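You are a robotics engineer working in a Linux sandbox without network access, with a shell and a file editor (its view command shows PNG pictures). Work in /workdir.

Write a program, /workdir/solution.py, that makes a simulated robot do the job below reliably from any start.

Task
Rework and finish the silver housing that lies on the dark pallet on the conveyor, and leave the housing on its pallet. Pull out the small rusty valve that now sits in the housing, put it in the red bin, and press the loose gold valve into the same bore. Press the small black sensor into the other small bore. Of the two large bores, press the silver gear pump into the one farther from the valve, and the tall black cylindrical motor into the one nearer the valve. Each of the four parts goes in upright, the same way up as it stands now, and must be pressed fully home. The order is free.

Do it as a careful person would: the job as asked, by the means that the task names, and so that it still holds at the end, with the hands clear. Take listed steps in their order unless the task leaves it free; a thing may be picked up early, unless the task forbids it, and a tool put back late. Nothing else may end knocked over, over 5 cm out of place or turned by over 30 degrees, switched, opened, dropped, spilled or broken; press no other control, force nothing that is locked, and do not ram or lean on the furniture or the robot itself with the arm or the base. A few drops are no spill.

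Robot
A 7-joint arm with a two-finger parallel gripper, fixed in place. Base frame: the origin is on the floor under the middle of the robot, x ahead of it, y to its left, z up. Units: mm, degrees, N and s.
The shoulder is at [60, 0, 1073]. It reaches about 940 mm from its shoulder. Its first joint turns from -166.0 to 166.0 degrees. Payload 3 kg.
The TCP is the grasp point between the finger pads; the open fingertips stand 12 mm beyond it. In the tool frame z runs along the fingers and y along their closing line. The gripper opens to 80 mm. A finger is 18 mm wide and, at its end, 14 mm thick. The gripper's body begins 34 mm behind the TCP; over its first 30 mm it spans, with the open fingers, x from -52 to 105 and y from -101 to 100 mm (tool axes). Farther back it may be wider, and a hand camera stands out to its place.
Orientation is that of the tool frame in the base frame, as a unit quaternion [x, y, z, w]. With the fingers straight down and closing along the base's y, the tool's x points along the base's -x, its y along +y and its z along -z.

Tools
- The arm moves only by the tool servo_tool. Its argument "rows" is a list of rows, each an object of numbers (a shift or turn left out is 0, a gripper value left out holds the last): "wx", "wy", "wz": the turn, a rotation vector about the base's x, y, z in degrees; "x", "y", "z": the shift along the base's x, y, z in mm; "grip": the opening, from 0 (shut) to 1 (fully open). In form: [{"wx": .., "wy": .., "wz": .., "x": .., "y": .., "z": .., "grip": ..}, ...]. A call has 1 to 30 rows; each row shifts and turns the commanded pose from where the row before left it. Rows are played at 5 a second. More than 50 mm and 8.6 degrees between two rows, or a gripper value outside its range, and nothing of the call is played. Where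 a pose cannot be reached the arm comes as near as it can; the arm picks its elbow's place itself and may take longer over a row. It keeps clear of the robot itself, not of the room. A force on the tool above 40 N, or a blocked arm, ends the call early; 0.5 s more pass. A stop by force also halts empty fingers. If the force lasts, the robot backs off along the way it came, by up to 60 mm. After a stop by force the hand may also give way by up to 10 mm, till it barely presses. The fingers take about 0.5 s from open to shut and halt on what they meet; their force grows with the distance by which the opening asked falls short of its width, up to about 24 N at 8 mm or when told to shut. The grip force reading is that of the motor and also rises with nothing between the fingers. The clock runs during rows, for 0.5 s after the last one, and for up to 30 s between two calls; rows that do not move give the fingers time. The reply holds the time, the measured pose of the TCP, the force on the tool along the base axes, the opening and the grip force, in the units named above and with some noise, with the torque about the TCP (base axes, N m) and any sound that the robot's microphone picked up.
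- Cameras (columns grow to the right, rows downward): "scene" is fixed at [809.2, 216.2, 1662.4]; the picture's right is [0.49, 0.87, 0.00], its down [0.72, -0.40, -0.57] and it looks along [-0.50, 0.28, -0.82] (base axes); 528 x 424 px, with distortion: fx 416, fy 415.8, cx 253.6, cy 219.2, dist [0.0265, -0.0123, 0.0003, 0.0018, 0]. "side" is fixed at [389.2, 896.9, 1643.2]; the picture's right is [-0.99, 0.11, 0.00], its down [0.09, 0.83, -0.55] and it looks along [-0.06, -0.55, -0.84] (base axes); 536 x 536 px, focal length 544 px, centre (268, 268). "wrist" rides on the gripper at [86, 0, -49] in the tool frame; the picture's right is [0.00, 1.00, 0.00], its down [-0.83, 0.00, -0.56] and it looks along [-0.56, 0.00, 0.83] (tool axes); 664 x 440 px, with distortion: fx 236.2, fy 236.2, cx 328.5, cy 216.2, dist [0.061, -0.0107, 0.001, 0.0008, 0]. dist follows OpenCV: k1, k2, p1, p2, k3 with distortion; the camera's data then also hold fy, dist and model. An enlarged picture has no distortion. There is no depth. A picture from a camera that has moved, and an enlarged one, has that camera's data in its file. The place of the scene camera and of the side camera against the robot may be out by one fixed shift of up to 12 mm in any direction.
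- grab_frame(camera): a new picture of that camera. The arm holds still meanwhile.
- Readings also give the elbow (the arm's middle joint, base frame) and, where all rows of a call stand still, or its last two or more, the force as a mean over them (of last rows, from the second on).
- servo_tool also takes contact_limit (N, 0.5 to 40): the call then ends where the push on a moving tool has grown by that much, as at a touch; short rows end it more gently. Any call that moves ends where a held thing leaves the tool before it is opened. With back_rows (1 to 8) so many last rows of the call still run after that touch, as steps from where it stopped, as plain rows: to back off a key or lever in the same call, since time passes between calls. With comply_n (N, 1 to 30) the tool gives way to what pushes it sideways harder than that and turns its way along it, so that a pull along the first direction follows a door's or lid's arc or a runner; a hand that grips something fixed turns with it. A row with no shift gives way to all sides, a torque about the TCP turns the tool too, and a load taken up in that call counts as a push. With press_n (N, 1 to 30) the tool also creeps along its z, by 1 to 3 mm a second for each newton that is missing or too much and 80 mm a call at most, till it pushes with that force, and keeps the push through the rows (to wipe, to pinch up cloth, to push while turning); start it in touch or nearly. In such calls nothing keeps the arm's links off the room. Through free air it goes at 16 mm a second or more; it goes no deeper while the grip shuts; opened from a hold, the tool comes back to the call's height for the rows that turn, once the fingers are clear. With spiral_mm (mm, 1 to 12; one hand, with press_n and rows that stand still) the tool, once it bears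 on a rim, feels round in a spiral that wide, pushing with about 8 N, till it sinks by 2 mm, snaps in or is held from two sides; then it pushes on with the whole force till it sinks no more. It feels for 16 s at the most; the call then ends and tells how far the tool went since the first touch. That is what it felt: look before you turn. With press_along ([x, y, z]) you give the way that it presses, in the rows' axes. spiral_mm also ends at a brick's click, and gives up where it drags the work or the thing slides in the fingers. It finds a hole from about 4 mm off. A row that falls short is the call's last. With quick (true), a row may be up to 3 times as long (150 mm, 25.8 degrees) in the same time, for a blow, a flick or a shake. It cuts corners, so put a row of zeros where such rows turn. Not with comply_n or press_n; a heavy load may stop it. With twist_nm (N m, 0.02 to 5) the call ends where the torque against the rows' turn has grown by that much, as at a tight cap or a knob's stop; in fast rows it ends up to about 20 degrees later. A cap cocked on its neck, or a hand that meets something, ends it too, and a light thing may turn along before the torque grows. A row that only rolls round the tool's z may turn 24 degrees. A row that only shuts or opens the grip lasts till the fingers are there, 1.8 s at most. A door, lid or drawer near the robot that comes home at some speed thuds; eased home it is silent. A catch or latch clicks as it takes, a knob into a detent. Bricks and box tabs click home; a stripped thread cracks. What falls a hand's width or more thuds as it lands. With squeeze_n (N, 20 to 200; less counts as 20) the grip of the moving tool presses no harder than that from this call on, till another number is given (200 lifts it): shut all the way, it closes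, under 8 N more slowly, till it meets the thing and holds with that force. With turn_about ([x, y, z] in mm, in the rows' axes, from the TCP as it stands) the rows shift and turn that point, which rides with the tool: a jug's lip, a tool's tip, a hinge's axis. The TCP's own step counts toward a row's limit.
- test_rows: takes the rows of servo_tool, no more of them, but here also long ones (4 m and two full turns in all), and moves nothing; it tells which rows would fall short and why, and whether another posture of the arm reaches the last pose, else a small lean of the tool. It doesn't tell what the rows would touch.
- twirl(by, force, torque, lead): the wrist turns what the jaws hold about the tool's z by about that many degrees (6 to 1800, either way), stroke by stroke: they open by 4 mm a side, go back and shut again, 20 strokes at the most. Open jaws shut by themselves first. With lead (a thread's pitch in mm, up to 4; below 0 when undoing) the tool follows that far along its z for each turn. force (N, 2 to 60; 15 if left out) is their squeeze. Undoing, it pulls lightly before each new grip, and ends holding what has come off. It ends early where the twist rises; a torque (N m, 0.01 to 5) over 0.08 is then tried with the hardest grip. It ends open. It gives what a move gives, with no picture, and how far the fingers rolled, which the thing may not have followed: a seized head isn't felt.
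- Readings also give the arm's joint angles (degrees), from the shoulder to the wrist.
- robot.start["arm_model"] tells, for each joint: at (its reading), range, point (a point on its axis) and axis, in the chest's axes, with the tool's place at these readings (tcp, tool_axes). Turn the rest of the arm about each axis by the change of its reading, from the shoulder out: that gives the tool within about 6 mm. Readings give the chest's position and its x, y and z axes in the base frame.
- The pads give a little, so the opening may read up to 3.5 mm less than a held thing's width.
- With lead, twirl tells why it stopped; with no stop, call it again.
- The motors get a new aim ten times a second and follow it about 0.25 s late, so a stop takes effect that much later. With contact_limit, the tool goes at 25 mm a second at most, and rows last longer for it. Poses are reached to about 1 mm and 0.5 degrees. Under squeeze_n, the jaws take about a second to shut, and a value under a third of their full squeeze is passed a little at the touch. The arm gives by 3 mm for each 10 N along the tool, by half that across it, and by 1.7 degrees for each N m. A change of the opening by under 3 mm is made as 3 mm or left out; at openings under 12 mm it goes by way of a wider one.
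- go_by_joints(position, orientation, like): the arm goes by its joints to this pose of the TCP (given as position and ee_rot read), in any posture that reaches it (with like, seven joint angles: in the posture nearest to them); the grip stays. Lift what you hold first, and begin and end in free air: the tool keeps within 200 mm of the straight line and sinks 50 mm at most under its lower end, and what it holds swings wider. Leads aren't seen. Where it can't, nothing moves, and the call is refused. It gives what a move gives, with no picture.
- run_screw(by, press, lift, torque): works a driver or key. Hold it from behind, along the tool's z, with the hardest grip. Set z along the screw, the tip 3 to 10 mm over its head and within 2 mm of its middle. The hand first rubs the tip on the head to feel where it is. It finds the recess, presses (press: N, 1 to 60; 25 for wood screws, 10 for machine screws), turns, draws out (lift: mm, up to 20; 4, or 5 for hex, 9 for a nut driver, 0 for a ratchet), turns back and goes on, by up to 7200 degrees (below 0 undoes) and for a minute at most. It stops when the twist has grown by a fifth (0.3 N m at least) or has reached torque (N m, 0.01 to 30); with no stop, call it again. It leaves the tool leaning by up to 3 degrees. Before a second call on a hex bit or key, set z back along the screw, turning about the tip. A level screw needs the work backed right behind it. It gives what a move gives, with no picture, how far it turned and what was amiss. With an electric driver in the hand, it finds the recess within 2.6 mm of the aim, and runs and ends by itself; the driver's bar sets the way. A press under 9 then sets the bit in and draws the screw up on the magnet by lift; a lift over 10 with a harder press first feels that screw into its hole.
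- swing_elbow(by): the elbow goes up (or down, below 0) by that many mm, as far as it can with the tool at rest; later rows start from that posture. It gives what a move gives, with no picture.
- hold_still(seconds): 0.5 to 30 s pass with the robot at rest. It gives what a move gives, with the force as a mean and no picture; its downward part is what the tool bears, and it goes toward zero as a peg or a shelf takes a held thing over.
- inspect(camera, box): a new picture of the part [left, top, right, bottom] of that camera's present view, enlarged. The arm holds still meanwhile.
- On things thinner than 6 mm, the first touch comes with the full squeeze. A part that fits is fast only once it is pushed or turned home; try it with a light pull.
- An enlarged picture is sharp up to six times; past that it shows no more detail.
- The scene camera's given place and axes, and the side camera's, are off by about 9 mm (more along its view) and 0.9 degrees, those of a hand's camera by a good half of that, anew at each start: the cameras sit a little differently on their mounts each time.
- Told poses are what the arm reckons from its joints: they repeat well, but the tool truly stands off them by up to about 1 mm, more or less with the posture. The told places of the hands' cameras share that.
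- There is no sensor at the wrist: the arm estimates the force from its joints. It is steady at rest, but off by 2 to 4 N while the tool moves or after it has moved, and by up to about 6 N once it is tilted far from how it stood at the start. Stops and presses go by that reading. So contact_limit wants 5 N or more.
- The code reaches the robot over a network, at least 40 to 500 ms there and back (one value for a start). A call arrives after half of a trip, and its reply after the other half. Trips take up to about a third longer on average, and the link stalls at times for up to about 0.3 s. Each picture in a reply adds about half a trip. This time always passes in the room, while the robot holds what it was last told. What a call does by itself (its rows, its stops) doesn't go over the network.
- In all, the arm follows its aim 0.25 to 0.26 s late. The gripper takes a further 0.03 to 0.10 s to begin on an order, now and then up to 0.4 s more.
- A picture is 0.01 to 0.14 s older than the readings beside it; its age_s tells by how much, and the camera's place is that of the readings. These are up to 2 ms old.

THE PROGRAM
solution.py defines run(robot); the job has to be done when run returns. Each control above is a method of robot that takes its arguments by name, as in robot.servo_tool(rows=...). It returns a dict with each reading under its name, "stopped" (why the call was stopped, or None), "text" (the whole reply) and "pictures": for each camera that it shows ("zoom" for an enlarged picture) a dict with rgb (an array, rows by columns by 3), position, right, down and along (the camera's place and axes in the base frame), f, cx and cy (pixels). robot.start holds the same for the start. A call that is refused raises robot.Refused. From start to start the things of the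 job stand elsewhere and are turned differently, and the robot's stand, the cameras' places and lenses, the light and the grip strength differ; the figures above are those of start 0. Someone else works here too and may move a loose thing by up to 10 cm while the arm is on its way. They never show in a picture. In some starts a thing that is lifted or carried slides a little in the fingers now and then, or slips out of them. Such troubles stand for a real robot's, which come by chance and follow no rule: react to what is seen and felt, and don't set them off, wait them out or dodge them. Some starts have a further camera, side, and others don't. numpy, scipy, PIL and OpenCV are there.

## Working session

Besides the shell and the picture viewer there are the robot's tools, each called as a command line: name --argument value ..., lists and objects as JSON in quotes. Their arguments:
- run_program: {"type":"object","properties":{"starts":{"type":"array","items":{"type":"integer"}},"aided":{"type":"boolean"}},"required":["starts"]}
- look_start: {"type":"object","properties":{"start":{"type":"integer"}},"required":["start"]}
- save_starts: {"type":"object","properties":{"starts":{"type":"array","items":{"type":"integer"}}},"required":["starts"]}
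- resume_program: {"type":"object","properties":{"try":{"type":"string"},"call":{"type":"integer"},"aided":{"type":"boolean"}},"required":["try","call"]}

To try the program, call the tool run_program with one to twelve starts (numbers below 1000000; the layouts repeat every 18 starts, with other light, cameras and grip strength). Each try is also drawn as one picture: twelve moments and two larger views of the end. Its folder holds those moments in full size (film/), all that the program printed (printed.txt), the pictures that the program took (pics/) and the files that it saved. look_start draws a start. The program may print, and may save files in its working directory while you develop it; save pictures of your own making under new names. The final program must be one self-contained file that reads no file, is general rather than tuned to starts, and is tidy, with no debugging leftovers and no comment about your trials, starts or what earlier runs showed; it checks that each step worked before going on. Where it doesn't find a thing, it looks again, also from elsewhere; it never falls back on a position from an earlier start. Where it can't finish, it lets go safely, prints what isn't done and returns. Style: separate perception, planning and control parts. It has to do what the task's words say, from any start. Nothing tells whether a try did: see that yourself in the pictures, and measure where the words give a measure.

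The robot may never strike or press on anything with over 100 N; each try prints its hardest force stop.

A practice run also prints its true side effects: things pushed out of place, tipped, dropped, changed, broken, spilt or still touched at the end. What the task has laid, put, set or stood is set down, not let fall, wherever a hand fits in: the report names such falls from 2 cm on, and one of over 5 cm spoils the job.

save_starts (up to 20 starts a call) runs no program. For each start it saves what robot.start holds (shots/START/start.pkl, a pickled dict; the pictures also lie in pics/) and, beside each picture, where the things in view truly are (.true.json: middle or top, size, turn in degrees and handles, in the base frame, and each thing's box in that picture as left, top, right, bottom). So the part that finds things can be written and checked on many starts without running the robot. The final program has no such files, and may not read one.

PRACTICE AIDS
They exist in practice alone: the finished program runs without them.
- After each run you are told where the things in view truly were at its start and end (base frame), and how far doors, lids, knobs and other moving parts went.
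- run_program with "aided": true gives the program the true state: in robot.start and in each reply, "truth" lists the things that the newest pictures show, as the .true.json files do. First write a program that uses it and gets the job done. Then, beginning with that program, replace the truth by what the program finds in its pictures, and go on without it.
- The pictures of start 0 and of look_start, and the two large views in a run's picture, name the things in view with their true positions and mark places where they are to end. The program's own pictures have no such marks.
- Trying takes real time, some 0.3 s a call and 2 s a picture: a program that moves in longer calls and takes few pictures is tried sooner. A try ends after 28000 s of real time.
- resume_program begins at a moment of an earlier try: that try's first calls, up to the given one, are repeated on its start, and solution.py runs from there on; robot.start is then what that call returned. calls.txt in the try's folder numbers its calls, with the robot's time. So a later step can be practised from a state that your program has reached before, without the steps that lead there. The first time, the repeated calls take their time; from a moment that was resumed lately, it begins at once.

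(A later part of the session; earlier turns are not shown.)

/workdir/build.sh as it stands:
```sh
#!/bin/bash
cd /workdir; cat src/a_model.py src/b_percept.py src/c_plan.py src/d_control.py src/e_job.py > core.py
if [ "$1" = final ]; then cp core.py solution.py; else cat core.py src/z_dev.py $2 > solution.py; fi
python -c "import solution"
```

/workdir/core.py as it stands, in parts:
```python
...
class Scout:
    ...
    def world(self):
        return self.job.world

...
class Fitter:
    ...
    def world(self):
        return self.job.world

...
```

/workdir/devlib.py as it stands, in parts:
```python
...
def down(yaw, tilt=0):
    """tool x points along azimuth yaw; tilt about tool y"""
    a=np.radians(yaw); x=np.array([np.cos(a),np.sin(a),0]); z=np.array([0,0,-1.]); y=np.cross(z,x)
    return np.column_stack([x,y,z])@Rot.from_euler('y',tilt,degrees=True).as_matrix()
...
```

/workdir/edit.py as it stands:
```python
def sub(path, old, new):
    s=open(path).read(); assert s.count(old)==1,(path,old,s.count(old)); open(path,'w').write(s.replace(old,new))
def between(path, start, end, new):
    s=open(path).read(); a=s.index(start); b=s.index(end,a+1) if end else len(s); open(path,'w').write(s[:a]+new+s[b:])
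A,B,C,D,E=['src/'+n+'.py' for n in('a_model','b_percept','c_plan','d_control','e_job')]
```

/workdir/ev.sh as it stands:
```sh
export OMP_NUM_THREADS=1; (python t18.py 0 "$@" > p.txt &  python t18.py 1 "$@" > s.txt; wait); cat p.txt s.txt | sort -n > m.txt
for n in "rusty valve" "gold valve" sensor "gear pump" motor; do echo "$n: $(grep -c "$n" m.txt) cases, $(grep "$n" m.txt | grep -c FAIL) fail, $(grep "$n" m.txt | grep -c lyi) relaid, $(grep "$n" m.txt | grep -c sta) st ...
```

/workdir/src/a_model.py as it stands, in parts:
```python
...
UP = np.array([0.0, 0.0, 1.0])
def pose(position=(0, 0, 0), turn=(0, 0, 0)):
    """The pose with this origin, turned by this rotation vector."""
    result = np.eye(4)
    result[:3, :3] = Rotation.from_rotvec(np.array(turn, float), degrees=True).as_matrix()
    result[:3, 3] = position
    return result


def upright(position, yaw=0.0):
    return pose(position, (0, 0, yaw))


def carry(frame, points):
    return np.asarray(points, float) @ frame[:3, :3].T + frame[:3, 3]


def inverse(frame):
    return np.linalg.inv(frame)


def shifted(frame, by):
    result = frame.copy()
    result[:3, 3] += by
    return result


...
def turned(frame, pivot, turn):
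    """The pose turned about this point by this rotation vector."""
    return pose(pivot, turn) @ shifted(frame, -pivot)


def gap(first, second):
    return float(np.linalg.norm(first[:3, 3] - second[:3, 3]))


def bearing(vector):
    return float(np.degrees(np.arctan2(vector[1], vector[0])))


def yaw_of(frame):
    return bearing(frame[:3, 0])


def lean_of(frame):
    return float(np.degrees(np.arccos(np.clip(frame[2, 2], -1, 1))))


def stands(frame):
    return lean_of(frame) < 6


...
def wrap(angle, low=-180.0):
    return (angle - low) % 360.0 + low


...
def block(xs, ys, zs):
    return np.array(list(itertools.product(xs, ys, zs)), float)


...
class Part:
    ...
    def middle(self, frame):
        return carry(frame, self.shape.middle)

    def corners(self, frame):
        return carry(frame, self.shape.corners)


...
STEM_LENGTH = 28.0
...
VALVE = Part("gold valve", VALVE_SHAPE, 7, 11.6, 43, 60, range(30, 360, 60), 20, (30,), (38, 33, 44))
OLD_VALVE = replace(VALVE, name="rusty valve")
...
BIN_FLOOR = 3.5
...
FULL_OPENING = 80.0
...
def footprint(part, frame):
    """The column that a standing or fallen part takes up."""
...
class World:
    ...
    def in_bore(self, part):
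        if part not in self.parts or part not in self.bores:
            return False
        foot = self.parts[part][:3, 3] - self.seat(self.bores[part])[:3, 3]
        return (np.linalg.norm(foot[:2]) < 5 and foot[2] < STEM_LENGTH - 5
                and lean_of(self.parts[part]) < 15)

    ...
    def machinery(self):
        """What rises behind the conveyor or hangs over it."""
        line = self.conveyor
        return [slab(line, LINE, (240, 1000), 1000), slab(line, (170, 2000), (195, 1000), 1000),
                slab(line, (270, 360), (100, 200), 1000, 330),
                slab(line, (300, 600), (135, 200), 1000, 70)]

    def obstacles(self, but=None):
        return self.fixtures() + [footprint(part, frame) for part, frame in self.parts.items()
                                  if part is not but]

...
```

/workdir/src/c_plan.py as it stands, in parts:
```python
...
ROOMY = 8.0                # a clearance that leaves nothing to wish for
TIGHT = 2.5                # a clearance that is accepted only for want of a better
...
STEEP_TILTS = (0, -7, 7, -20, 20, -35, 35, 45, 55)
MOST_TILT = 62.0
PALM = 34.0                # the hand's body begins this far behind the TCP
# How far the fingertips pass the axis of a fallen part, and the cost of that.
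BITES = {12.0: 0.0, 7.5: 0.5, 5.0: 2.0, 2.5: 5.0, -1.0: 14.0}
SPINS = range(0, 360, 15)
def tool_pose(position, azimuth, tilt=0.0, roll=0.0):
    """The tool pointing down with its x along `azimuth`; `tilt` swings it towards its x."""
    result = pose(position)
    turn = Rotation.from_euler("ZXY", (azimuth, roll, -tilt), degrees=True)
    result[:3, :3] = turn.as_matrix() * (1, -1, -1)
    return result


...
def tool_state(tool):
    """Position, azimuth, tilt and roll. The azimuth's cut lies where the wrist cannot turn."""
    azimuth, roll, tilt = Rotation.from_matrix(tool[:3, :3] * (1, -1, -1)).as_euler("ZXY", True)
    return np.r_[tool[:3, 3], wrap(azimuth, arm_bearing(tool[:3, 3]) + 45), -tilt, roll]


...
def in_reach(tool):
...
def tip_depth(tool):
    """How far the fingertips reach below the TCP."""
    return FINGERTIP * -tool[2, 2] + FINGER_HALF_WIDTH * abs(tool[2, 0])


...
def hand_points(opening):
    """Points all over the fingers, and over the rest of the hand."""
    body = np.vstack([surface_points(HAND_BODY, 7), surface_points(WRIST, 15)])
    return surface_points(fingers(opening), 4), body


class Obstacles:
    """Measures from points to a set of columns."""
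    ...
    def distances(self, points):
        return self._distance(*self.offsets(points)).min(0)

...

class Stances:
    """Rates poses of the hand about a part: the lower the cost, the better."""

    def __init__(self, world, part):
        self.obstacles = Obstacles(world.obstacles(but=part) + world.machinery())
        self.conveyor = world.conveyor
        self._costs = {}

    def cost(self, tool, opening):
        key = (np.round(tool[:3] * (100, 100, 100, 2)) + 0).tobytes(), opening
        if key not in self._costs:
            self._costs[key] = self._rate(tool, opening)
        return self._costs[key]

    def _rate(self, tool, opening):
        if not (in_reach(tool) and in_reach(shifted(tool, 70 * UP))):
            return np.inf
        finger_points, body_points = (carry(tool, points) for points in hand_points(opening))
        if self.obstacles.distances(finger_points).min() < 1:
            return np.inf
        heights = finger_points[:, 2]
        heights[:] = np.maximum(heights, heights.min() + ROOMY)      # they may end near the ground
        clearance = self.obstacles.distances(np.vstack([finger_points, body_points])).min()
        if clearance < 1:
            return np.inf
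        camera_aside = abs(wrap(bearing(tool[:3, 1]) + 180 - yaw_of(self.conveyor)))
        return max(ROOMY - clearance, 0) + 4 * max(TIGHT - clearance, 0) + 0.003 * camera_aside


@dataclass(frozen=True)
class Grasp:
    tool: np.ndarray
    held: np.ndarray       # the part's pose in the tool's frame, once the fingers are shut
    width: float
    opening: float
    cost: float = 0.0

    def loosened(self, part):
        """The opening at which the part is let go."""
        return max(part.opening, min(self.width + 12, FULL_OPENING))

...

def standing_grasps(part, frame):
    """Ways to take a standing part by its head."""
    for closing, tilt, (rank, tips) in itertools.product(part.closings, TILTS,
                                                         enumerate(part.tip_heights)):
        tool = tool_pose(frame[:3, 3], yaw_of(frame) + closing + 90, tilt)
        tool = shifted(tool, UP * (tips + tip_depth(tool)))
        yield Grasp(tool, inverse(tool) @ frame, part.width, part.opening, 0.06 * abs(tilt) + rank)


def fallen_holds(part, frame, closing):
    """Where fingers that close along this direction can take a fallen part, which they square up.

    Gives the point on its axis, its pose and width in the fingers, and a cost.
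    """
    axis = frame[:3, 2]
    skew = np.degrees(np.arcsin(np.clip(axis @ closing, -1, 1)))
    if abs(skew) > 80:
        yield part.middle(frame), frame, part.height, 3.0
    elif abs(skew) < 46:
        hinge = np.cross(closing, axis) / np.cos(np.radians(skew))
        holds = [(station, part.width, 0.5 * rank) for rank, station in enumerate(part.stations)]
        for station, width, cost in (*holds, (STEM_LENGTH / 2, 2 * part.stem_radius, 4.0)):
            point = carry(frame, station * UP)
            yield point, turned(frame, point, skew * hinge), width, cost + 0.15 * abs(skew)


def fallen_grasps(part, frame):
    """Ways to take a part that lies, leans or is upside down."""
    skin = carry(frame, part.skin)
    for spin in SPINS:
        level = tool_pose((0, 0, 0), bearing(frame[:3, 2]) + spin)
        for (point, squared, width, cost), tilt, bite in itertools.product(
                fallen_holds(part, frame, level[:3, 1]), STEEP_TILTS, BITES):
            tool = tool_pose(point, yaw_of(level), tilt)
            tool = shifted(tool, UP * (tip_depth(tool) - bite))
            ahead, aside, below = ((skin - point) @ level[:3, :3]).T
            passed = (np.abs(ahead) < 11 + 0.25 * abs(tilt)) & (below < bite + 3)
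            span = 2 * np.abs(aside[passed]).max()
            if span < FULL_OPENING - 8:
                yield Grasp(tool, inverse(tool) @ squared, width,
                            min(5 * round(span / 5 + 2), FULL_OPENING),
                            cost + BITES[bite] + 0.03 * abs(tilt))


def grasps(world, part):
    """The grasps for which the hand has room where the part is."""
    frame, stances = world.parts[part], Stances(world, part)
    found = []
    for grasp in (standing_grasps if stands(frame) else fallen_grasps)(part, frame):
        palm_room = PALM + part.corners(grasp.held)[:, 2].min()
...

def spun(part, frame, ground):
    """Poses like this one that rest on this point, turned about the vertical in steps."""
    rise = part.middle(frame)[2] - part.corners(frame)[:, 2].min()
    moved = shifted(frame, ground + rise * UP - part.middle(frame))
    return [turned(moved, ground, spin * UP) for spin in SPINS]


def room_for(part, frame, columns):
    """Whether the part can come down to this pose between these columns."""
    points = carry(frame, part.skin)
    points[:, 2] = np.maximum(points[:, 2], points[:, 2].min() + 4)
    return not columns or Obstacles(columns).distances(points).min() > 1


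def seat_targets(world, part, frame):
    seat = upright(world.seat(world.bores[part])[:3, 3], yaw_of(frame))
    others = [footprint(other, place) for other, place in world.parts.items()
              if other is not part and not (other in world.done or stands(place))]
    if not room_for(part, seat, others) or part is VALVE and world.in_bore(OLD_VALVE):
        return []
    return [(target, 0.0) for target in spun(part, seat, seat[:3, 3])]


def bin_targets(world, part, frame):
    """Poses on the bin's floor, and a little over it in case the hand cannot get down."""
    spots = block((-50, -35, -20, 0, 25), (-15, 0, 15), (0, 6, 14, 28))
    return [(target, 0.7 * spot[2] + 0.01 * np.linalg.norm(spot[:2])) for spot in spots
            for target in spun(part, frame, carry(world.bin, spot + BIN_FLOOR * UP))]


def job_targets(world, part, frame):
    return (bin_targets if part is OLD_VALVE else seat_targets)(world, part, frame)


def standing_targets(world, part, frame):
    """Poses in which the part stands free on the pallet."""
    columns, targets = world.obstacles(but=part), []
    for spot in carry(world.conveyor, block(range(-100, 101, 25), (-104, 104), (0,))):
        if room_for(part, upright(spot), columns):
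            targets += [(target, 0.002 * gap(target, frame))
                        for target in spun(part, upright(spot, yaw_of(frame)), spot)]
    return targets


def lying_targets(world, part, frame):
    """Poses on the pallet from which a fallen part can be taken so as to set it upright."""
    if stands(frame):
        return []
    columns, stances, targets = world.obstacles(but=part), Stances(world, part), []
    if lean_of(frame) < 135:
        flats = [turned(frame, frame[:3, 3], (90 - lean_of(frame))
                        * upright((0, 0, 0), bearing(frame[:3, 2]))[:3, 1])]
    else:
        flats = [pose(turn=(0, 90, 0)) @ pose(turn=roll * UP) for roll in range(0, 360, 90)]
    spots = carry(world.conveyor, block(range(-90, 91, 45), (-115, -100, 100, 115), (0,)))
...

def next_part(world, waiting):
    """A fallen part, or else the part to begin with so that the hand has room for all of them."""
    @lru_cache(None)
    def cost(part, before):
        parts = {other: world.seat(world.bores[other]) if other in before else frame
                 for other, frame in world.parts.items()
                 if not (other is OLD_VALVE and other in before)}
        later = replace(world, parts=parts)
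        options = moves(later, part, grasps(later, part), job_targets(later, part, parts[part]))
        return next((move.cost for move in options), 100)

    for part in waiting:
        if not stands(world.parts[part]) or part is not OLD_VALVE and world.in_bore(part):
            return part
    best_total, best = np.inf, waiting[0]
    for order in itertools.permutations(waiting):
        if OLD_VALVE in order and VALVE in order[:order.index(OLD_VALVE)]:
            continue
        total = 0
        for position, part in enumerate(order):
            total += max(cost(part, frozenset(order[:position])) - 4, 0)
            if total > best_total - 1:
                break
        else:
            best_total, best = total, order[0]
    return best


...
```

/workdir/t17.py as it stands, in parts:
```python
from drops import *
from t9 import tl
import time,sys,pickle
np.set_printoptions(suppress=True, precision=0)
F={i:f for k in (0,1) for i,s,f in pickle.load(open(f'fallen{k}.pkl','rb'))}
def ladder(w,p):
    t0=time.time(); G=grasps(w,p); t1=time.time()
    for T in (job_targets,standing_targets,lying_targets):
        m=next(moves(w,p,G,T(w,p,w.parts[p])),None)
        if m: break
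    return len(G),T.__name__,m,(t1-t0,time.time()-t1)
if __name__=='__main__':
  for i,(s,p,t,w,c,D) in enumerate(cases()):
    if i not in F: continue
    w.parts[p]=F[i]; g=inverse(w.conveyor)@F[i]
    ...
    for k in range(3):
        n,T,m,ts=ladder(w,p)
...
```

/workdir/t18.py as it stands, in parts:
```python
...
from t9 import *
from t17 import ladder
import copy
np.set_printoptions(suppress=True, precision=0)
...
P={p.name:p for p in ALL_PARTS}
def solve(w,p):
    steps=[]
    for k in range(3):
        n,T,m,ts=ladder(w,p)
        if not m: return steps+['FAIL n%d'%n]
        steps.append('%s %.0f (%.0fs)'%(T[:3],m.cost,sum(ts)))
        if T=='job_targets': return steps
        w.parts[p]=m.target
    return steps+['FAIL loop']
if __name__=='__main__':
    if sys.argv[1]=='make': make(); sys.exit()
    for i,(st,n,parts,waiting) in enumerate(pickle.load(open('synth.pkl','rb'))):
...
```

```bash
cd /workdir && python - <<'E'
from edit import *
sub(C,'''MOST_TILT = 62.0
''','''ROLLS = (0, -10, 10, -20, 20)
MOST_TILT = 62.0
MOST_RATINGS = 20000
''')
between(C,'class Stances:','def standing_grasps','''class Stances:
    """Rates poses of the hand about a part: the lower the cost, the better."""

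    def __init__(self, world, part):
        self.obstacles = Obstacles(world.obstacles(but=part) + world.machinery())
        self.conveyor = world.conveyor
        self._costs = {}

    def cost(self, tool, opening):
        key = (np.round(tool[:3] * (100, 100, 100, 2)) + 0).tobytes(), opening
        if key not in self._costs:
            self._costs[key] = self._rate(tool, opening)
        return self._costs[key]

    def _rate(self, tool, opening):
        finger_points, body_points = hand_points(opening)
        for points in (finger_points[::-8], body_points[::-8], finger_points):
            if self.obstacles.distances(carry(tool, points)).min() < 1:
                return np.inf
        if not (in_reach(tool) and in_reach(shifted(tool, 70 * UP))):
            return np.inf
        points = carry(tool, np.vstack([finger_points, body_points]))
        heights = points[:len(finger_points), 2]
        heights[:] = np.maximum(heights, heights.min() + ROOMY)     # fingers may end near the ground
        clearance = self.obstacles.distances(points).min()
        if clearance < 1:
            return np.inf
        camera_aside = abs(wrap(bearing(tool[:3, 1]) + 180 - yaw_of(self.conveyor)))
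        return max(ROOMY - clearance, 0) + 4 * max(TIGHT - clearance, 0) + 0.003 * camera_aside


@dataclass(frozen=True)
class Grasp:
    tool: np.ndarray
    held: np.ndarray       # the part's pose in the tool's frame, once the fingers are shut
    width: float
    opening: float
    cost: float = 0.0

    def loosened(self, part):
        """The opening at which the part is let go."""
        return max(part.opening, min(self.width + 12, FULL_OPENING))


@dataclass(frozen=True)
class Target:
    frame: np.ndarray
    cost: float
    final: bool = False    # whether this is where the job wants the part


@dataclass(frozen=True)
class Move:
    grasp: Grasp
    target: Target
    cost: float

    @property
    def release(self):
        return self.target.frame @ inverse(self.grasp.held)


''')
between(C,'def fallen_holds(','def spun(','''def fallen_holds(part, frame, closing):
    """Where fingers that close along this direction can take a fallen part, which they square up.

    Gives the point on its axis, its pose and width in the fingers, and a cost.
    """
    axis = frame[:3, 2]
    skew = np.degrees(np.arcsin(np.clip(axis @ closing, -1, 1)))
    if abs(skew) > 77:
        yield part.middle(frame), frame, part.height, 3.0
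    elif abs(skew) < 47:
        hinge = np.cross(closing, axis) / np.cos(np.radians(skew))
        holds = [(station, part.width, 0.5 * rank) for rank, station in enumerate(part.stations)]
        for station, width, cost in (*holds, (STEM_LENGTH / 2, 2 * part.stem_radius, 4.0)):
            point = carry(frame, station * UP)
            yield point, turned(frame, point, skew * hinge), width, cost + 0.15 * abs(skew)


def fallen_grasps(part, frame):
    """Ways to take a part that lies, leans or is upside down."""
    skin = carry(frame, part.skin)
    for spin, roll in itertools.product(SPINS, ROLLS):
        azimuth = bearing(frame[:3, 2]) + spin
        untilted = tool_pose((0, 0, 0), azimuth, 0, roll)[:3, :3]
        holds = list(fallen_holds(part, frame, untilted[:, 1]))
        for tilt in STEEP_TILTS:
            axes = tool_pose((0, 0, 0), azimuth, tilt, roll)
            tips = tip_depth(tool_pose((0, 0, 0), azimuth, tilt))
            for (point, squared, width, cost), bite in itertools.product(holds, BITES):
                ahead, aside, below = ((skin - point) @ untilted).T
                passed = (np.abs(ahead) < 11 + 0.25 * abs(tilt)) & (below < bite + 3)
                span = 2 * np.abs(aside[passed]).max() + 0.035 * abs(roll) * max(bite, 0)
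                if span < FULL_OPENING - 8:
                    tool = shifted(axes, point + (bite - tips) * untilted[:, 2])
                    yield Grasp(tool, inverse(tool) @ squared, width,
                                min(3 * round(span / 3 + 3), FULL_OPENING),
                                cost + BITES[bite] + 0.03 * abs(tilt) + 0.15 * abs(roll))


def grasps(part, frame):
    """Ways to take the part that keep it clear of the hand's body."""
    for grasp in (standing_grasps if stands(frame) else fallen_grasps)(part, frame):
        palm_room = PALM + part.corners(grasp.held)[:, 2].min()
        if palm_room > 2:
            yield replace(grasp, cost=grasp.cost + max(5 - palm_room, 0))


''')
between(C,'def seat_targets(','def next_part(','''def seat_targets(world, part, frame):
    """Poses in the part's bore, and a little short of home in case the hand cannot get down."""
    seat = upright(world.seat(world.bores[part])[:3, 3], yaw_of(frame))
    fallen = [footprint(other, place) for other, place in world.parts.items()
              if other is not part and not stands(place)]
    if not room_for(part, seat, fallen) or part is VALVE and world.in_bore(OLD_VALVE):
        return []
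    return [Target(place, 0.6 * short, True) for short in (0, 6, 12)
            for place in spun(part, seat, seat[:3, 3] + short * UP)]


def bin_targets(world, part, frame):
    """Poses on the bin's floor, and a little over it in case the hand cannot get down."""
    return [Target(place, 0.7 * spot[2] + 0.01 * np.linalg.norm(spot[:2]), True)
            for spot in block((-50, -35, -20, 0, 25), (-15, 0, 15), (0, 6, 14, 28))
            for place in spun(part, frame, carry(world.bin, spot + BIN_FLOOR * UP))]


def job_targets(world, part, frame):
    return (bin_targets if part is OLD_VALVE else seat_targets)(world, part, frame)


def standing_targets(world, part, frame, cost):
    """Poses in which the part stands free on the pallet."""
    columns = world.obstacles(but=part)
    return [Target(place, cost + 0.002 * gap(place, frame))
            for spot in carry(world.conveyor, block(range(-100, 101, 25), (-105, 105), (0,)))
            if room_for(part, upright(spot), columns)
            for place in spun(part, upright(spot, yaw_of(frame)), spot)]


def lying_targets(world, part, frame, cost):
    """Poses on the pallet from which a fallen part can be taken so as to set it upright."""
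    if lean_of(frame) < 135:
        hinge = upright((0, 0, 0), bearing(frame[:3, 2]))[:3, 1]
        flats = [turned(frame, frame[:3, 3], (90 - lean_of(frame)) * hinge)]
    else:
        flats = [pose(turn=(0, 90, 0)) @ pose(turn=roll * UP) for roll in range(0, 360, 90)]
    columns, stances, targets = world.obstacles(but=part), Stances(world, part), []
    spots = carry(world.conveyor, block(range(-90, 91, 45), (-115, -100, 100, 115), (0,)))
    for flat, spot in itertools.product(flats, spots):
        for place in spun(part, flat, spot):
            tool = tool_pose(carry(place, part.stations[0] * UP), bearing(-place[:3, 2]), 45)
            retake = stances.cost(shifted(tool, 9 * UP), part.opening)
            if retake < np.inf and room_for(part, place, columns):
                targets.append(Target(place, cost + retake + 0.002 * gap(place, frame)))
    return targets


def all_targets(world, part, frame):
    """Where the job wants the part, and the places on the pallet that are a step towards that."""
    targets = job_targets(world, part, frame)
    if stands(frame):
        return targets + standing_targets(world, part, frame, 50)
    return targets + standing_targets(world, part, frame, 10) + lying_targets(world, part, frame, 15)


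def moves(world, part, options, targets, in_hand=False):
    """The ways to bring a part to one of the targets by one of the grasps, cheapest first.

    A way waits in the queue under the least that it can cost, and is rated once it comes first.
    """
    def rate_pick(cost, grasp):
        cost += 0 if in_hand else stances.cost(grasp.tool, grasp.opening)
        if cost < np.inf:
            axes = (frames @ inverse(grasp.held))[:, :3, :3]
            tilts = np.degrees(np.arccos(np.clip(-axes[:, 2, 2], -1, 1)))
            turns = np.arccos(np.clip(((axes * grasp.tool[:3, :3]).sum((1, 2)) - 1) / 2, -1, 1))
            least = cost + costs + 0.5 * turns + 0.1 * np.maximum(tilts - 40, 0)
            usable = np.flatnonzero((tilts < MOST_TILT) & (np.abs(axes[:, 2, 1]) < 0.4))
            offer(Move(grasp, targets[index], least[index])
                  for index in usable[least[usable].argsort()])

    def offer(rest):
        for move in itertools.islice(rest, 1):
            heapq.heappush(queue, (move.cost, next(tickets), rate_release, (move, rest)))

    def rate_release(cost, entry):
        move, rest = entry
        cost += stances.cost(move.release, move.grasp.loosened(part))
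        if cost < np.inf:
            cost += 0.003 * abs(tool_state(move.release)[3] - tool_state(move.grasp.tool)[3])
            heapq.heappush(queue, (cost, next(tickets), None, replace(move, cost=cost)))
        offer(rest)

    stances, tickets = Stances(world, part), itertools.count()
    frames = np.array([target.frame for target in targets])
    costs = np.array([target.cost for target in targets])
    queue = sorted((grasp.cost, next(tickets), rate_pick, grasp) for grasp in options if targets)
    while queue:
        cost, _, rate, entry = heapq.heappop(queue)
        if rate is None:
            yield entry
        else:
            rate(cost, entry)


''')
sub(C,'options = moves(later, part, grasps(later, part), job_targets(later, part, parts[part]))','options = moves(later, part, grasps(part, parts[part]), job_targets(later, part, parts[part]))')
sub(C,'MOST_RATINGS = 20000\n','')
s=open('t18.py').read()
s=s.replace('from t17 import ladder\n','')
a=s.index('def solve'); b=s.index("if __name__")
s=s[:a]+'''def solve(w,p):
    steps=[]
    for k in range(3):
        t0=time.time(); f=w.parts[p]; m=next(moves(w,p,grasps(p,f),all_targets(w,p,f)),None)
        if not m: return steps+['FAIL (%.0fs)'%(time.time()-t0)]
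        st=tool_state(m.grasp.tool)
        steps.append('%s %.0f g%.0f t%.0f r%.0f (%.0fs)'%('job' if m.target.final else 'sta' if stands(m.target.frame) else 'lyi',m.cost,m.grasp.cost,st[4],st[5],time.time()-t0))
        if m.target.final: return steps
        w.parts[p]=m.target.frame
    return steps+['FAIL loop']
'''+s[b:]
open('t18.py','w').write(s)
E
./build.sh dev; time bash ev.sh "rusty valve"; grep FAIL m.txt; grep rusty m.txt | grep -v FAIL
```

```text
rusty valve: 54 cases, 12 fail, 5 relaid, 2 stood
gold valve: 0 cases, 0 fail, 0 relaid, 0 stood
sensor: 0 cases, 0 fail, 0 relaid, 0 stood
gear pump: 0 cases, 0 fail, 0 relaid, 0 stood
motor: 0 cases, 0 fail, 0 relaid, 0 stood
27 3 rusty valve [145.   3. -57.] head 133 bin [302.  36.] ['later', 'FAIL (2s)']
29 3 rusty valve [156.   0. -57.] head 121 bin [302.  36.] ['later', 'FAIL (2s)']
54 6 rusty valve [145. -43. -57.] head 80 bin [232.   5.] ['later', 'FAIL (1s)']
55 6 rusty valve [159. -16. -57.] head -113 bin [232.   5.] ['later', 'FAIL (1s)']
56 6 rusty valve [148. -29. -57.] head -27 bin [232.   5.] ['later', 'FAIL (1s)']
63 7 rusty valve [194. -67. -57.] head -179 bin [348.  -6.] ['later', 'FAIL (2s)']
90 10 rusty valve [152. -42. -57.] head -69 bin [249.  -9.] ['later', 'FAIL (1s)']
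108 12 rusty valve [136.  -7. -57.] head 91 bin [349.  -6.] ['later', 'FAIL (1s)']
117 13 rusty valve [151.   9. -57.] head 126 bin [325.  -0.] ['later', 'FAIL (2s)']
137 15 rusty valve [147.  63. -57.] head -97 bin [234.  -1.] ['later', 'FAIL (2s)']
154 17 rusty valve [151. -33. -57.] head -72 bin [259.  10.] ['later', 'FAIL (2s)']
155 17 rusty valve [148. -58. -57.] head -51 bin [259.  10.] ['later', 'FAIL (2s)']
0 0 rusty valve [169.  17. -57.] head 157 bin [292.  18.] ['job 20 g8 t-7 r0 (2s)']
1 0 rusty valve [155. -11. -57.] head 139 bin [292.  18.] ['job 39 g22 t-20 r0 (2s)']
2 0 rusty valve [181.  29. -57.] head 31 bin [292.  18.] ['job 27 g13 t-0 r0 (2s)']
9 1 rusty valve [193. -22. -57.] head 19 bin [361.  -1.] ['job 14 g6 t-0 r0 (3s)']
10 1 rusty valve [185. -34. -57.] head -32 bin [361.  -1.] ['job 20 g7 t-0 r-10 (3s)']
11 1 rusty valve [244.  10. -57.] head 33 bin [361.  -1.] ['job 15 g8 t7 r0 (2s)']
18 2 rusty valve [179.   3. -57.] head -24 bin [405.   0.] ['job 14 g6 t-0 r0 (2s)']
19 2 rusty valve [269.  15. -57.] head -14 bin [405.   0.] ['job 16 g8 t-0 r0 (2s)']
20 2 rusty valve [200.  -8. -57.] head 29 bin [405.   0.] ['job 13 g4 t-0 r0 (4s)']
28 3 rusty valve [146.  27. -57.] head 59 bin [302.  36.] ['job 31 g23 t-7 r10 (2s)']
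36 4 rusty valve [271.  -1. -57.] head 119 bin [406.   7.] ['job 12 g7 t7 r0 (4s)']
37 4 rusty valve [246.  -0. -57.] head -92 bin [406.   7.] ['job 12 g3 t7 r0 (6s)']
38 4 rusty valve [157. -36. -57.] head -167 bin [406.   7.] ['lyi 31 g8 t35 r10 (2s)', 'job 8 g2 t-7 r0 (10s)']
45 5 rusty valve [159.   8. -57.] head 78 bin [492.   4.] ['job 26 g15 t-7 r10 (2s)']
46 5 rusty valve [341. -66. -57.] head -77 bin [492.   4.] ['job 19 g8 t-0 r0 (1s)']
47 5 rusty valve [350. -14. -57.] head 119 bin [492.   4.] ['job 21 g12 t-0 r0 (3s)']
64 7 rusty valve [175. -29. -57.] head -51 bin [348.  -6.] ['job 26 g12 t7 r-10 (3s)']
65 7 rusty valve [ 84. -30.  33.] head 78 bin [348.  -6.] ['lyi 22 g5 t-0 r0 (16s)', 'sta 14 g2 t45 r0 (29s)', 'job 1 g0 t-0 r0 (0s)']
72 8 rusty valve [259.  42. -57.] head -19 bin [340.  -3.] ['job 39 g22 t-0 r10 (2s)']
73 8 rusty valve [216.  38. -57.] head 78 bin [340.  -3.] ['job 43 g19 t-7 r10 (2s)']
74 8 rusty valve [158.  17. -57.] head -70 bin [340.  -3.] ['job 38 g13 t-20 r-10 (2s)']
81 9 rusty valve [158. -33. -57.] head -135 bin [337.  27.] ['job 51 g23 t-20 r-10 (2s)']
82 9 rusty valve [158. -43. -57.] head -170 bin [337.  27.] ['job 35 g24 t-7 r-10 (2s)']
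83 9 rusty valve [185. -12. -57.] head -50 bin [337.  27.] ['job 17 g5 t-0 r0 (2s)']
91 10 rusty valve [ 80. -16.  33.] head -25 bin [249.  -9.] ['job 10 g3 t7 r0 (15s)']
92 10 rusty valve [84. -7. 33.] head -128 bin [249.  -9.] ['job 17 g13 t-7 r0 (4s)']
99 11 rusty valve [155. -51. -57.] head 28 bin [280.  -0.] ['job 23 g10 t-7 r-10 (2s)']
100 11 rusty valve [179. -49. -57.] head 36 bin [280.  -0.] ['job 30 g11 t7 r-10 (3s)']
101 11 rusty valve [155. -51. -57.] head 51 bin [280.  -0.] ['lyi 45 g23 t-7 r-10 (2s)', 'job 14 g7 t-7 r-10 (18s)']
109 12 rusty valve [198. -41. -57.] head 3 bin [349.  -6.] ['lyi 26 g9 t20 r10 (9s)', 'sta 14 g2 t45 r0 (30s)', 'job 1 g0 t-0 r0 (0s)']
110 12 rusty valve [196.  -4. -57.] head -3 bin [349.  -6.] ['job 23 g6 t-0 r0 (6s)']
118 13 rusty valve [150. -30. -57.] head -166 bin [325.  -0.] ['job 43 g27 t-7 r-10 (1s)']
119 13 rusty valve [153. -37. -57.] head -33 bin [325.  -0.] ['job 26 g10 t-7 r-10 (2s)']
126 14 rusty valve [160.  18. -57.] head 7 bin [391. -24.] ['job 14 g6 t-0 r0 (2s)']
127 14 rusty valve [220.   8. -57.] head -15 bin [391. -24.] ['job 14 g5 t-0 r0 (3s)']
128 14 rusty valve [189. -63. -57.] head -142 bin [391. -24.] ['lyi 43 g21 t35 r10 (2s)', 'job 10 g3 t-0 r0 (12s)']
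135 15 rusty valve [202.  97.  -7.] head -25 bin [234.  -1.] ['job 23 g8 t-0 r0 (4s)']
136 15 rusty valve [118. -34.   9.] head 101 bin [234.  -1.] ['job 29 g8 t-0 r0 (5s)']
144 16 rusty valve [238. -54. -57.] head -131 bin [437.  22.] ['job 16 g7 t7 r0 (5s)']
145 16 rusty valve [202. -24. -57.] head -117 bin [437.  22.] ['job 22 g10 t7 r-10 (5s)']
146 16 rusty valve [163. -45. -57.] head -33 bin [437.  22.] ['job 25 g7 t0 r-10 (3s)']
153 17 rusty valve [118. -31.   9.] head 99 bin [259.  10.] ['job 26 g10 t-7 r10 (7s)']
real	3m10.942s
user	4m45.255s
sys	0m1.122s
```

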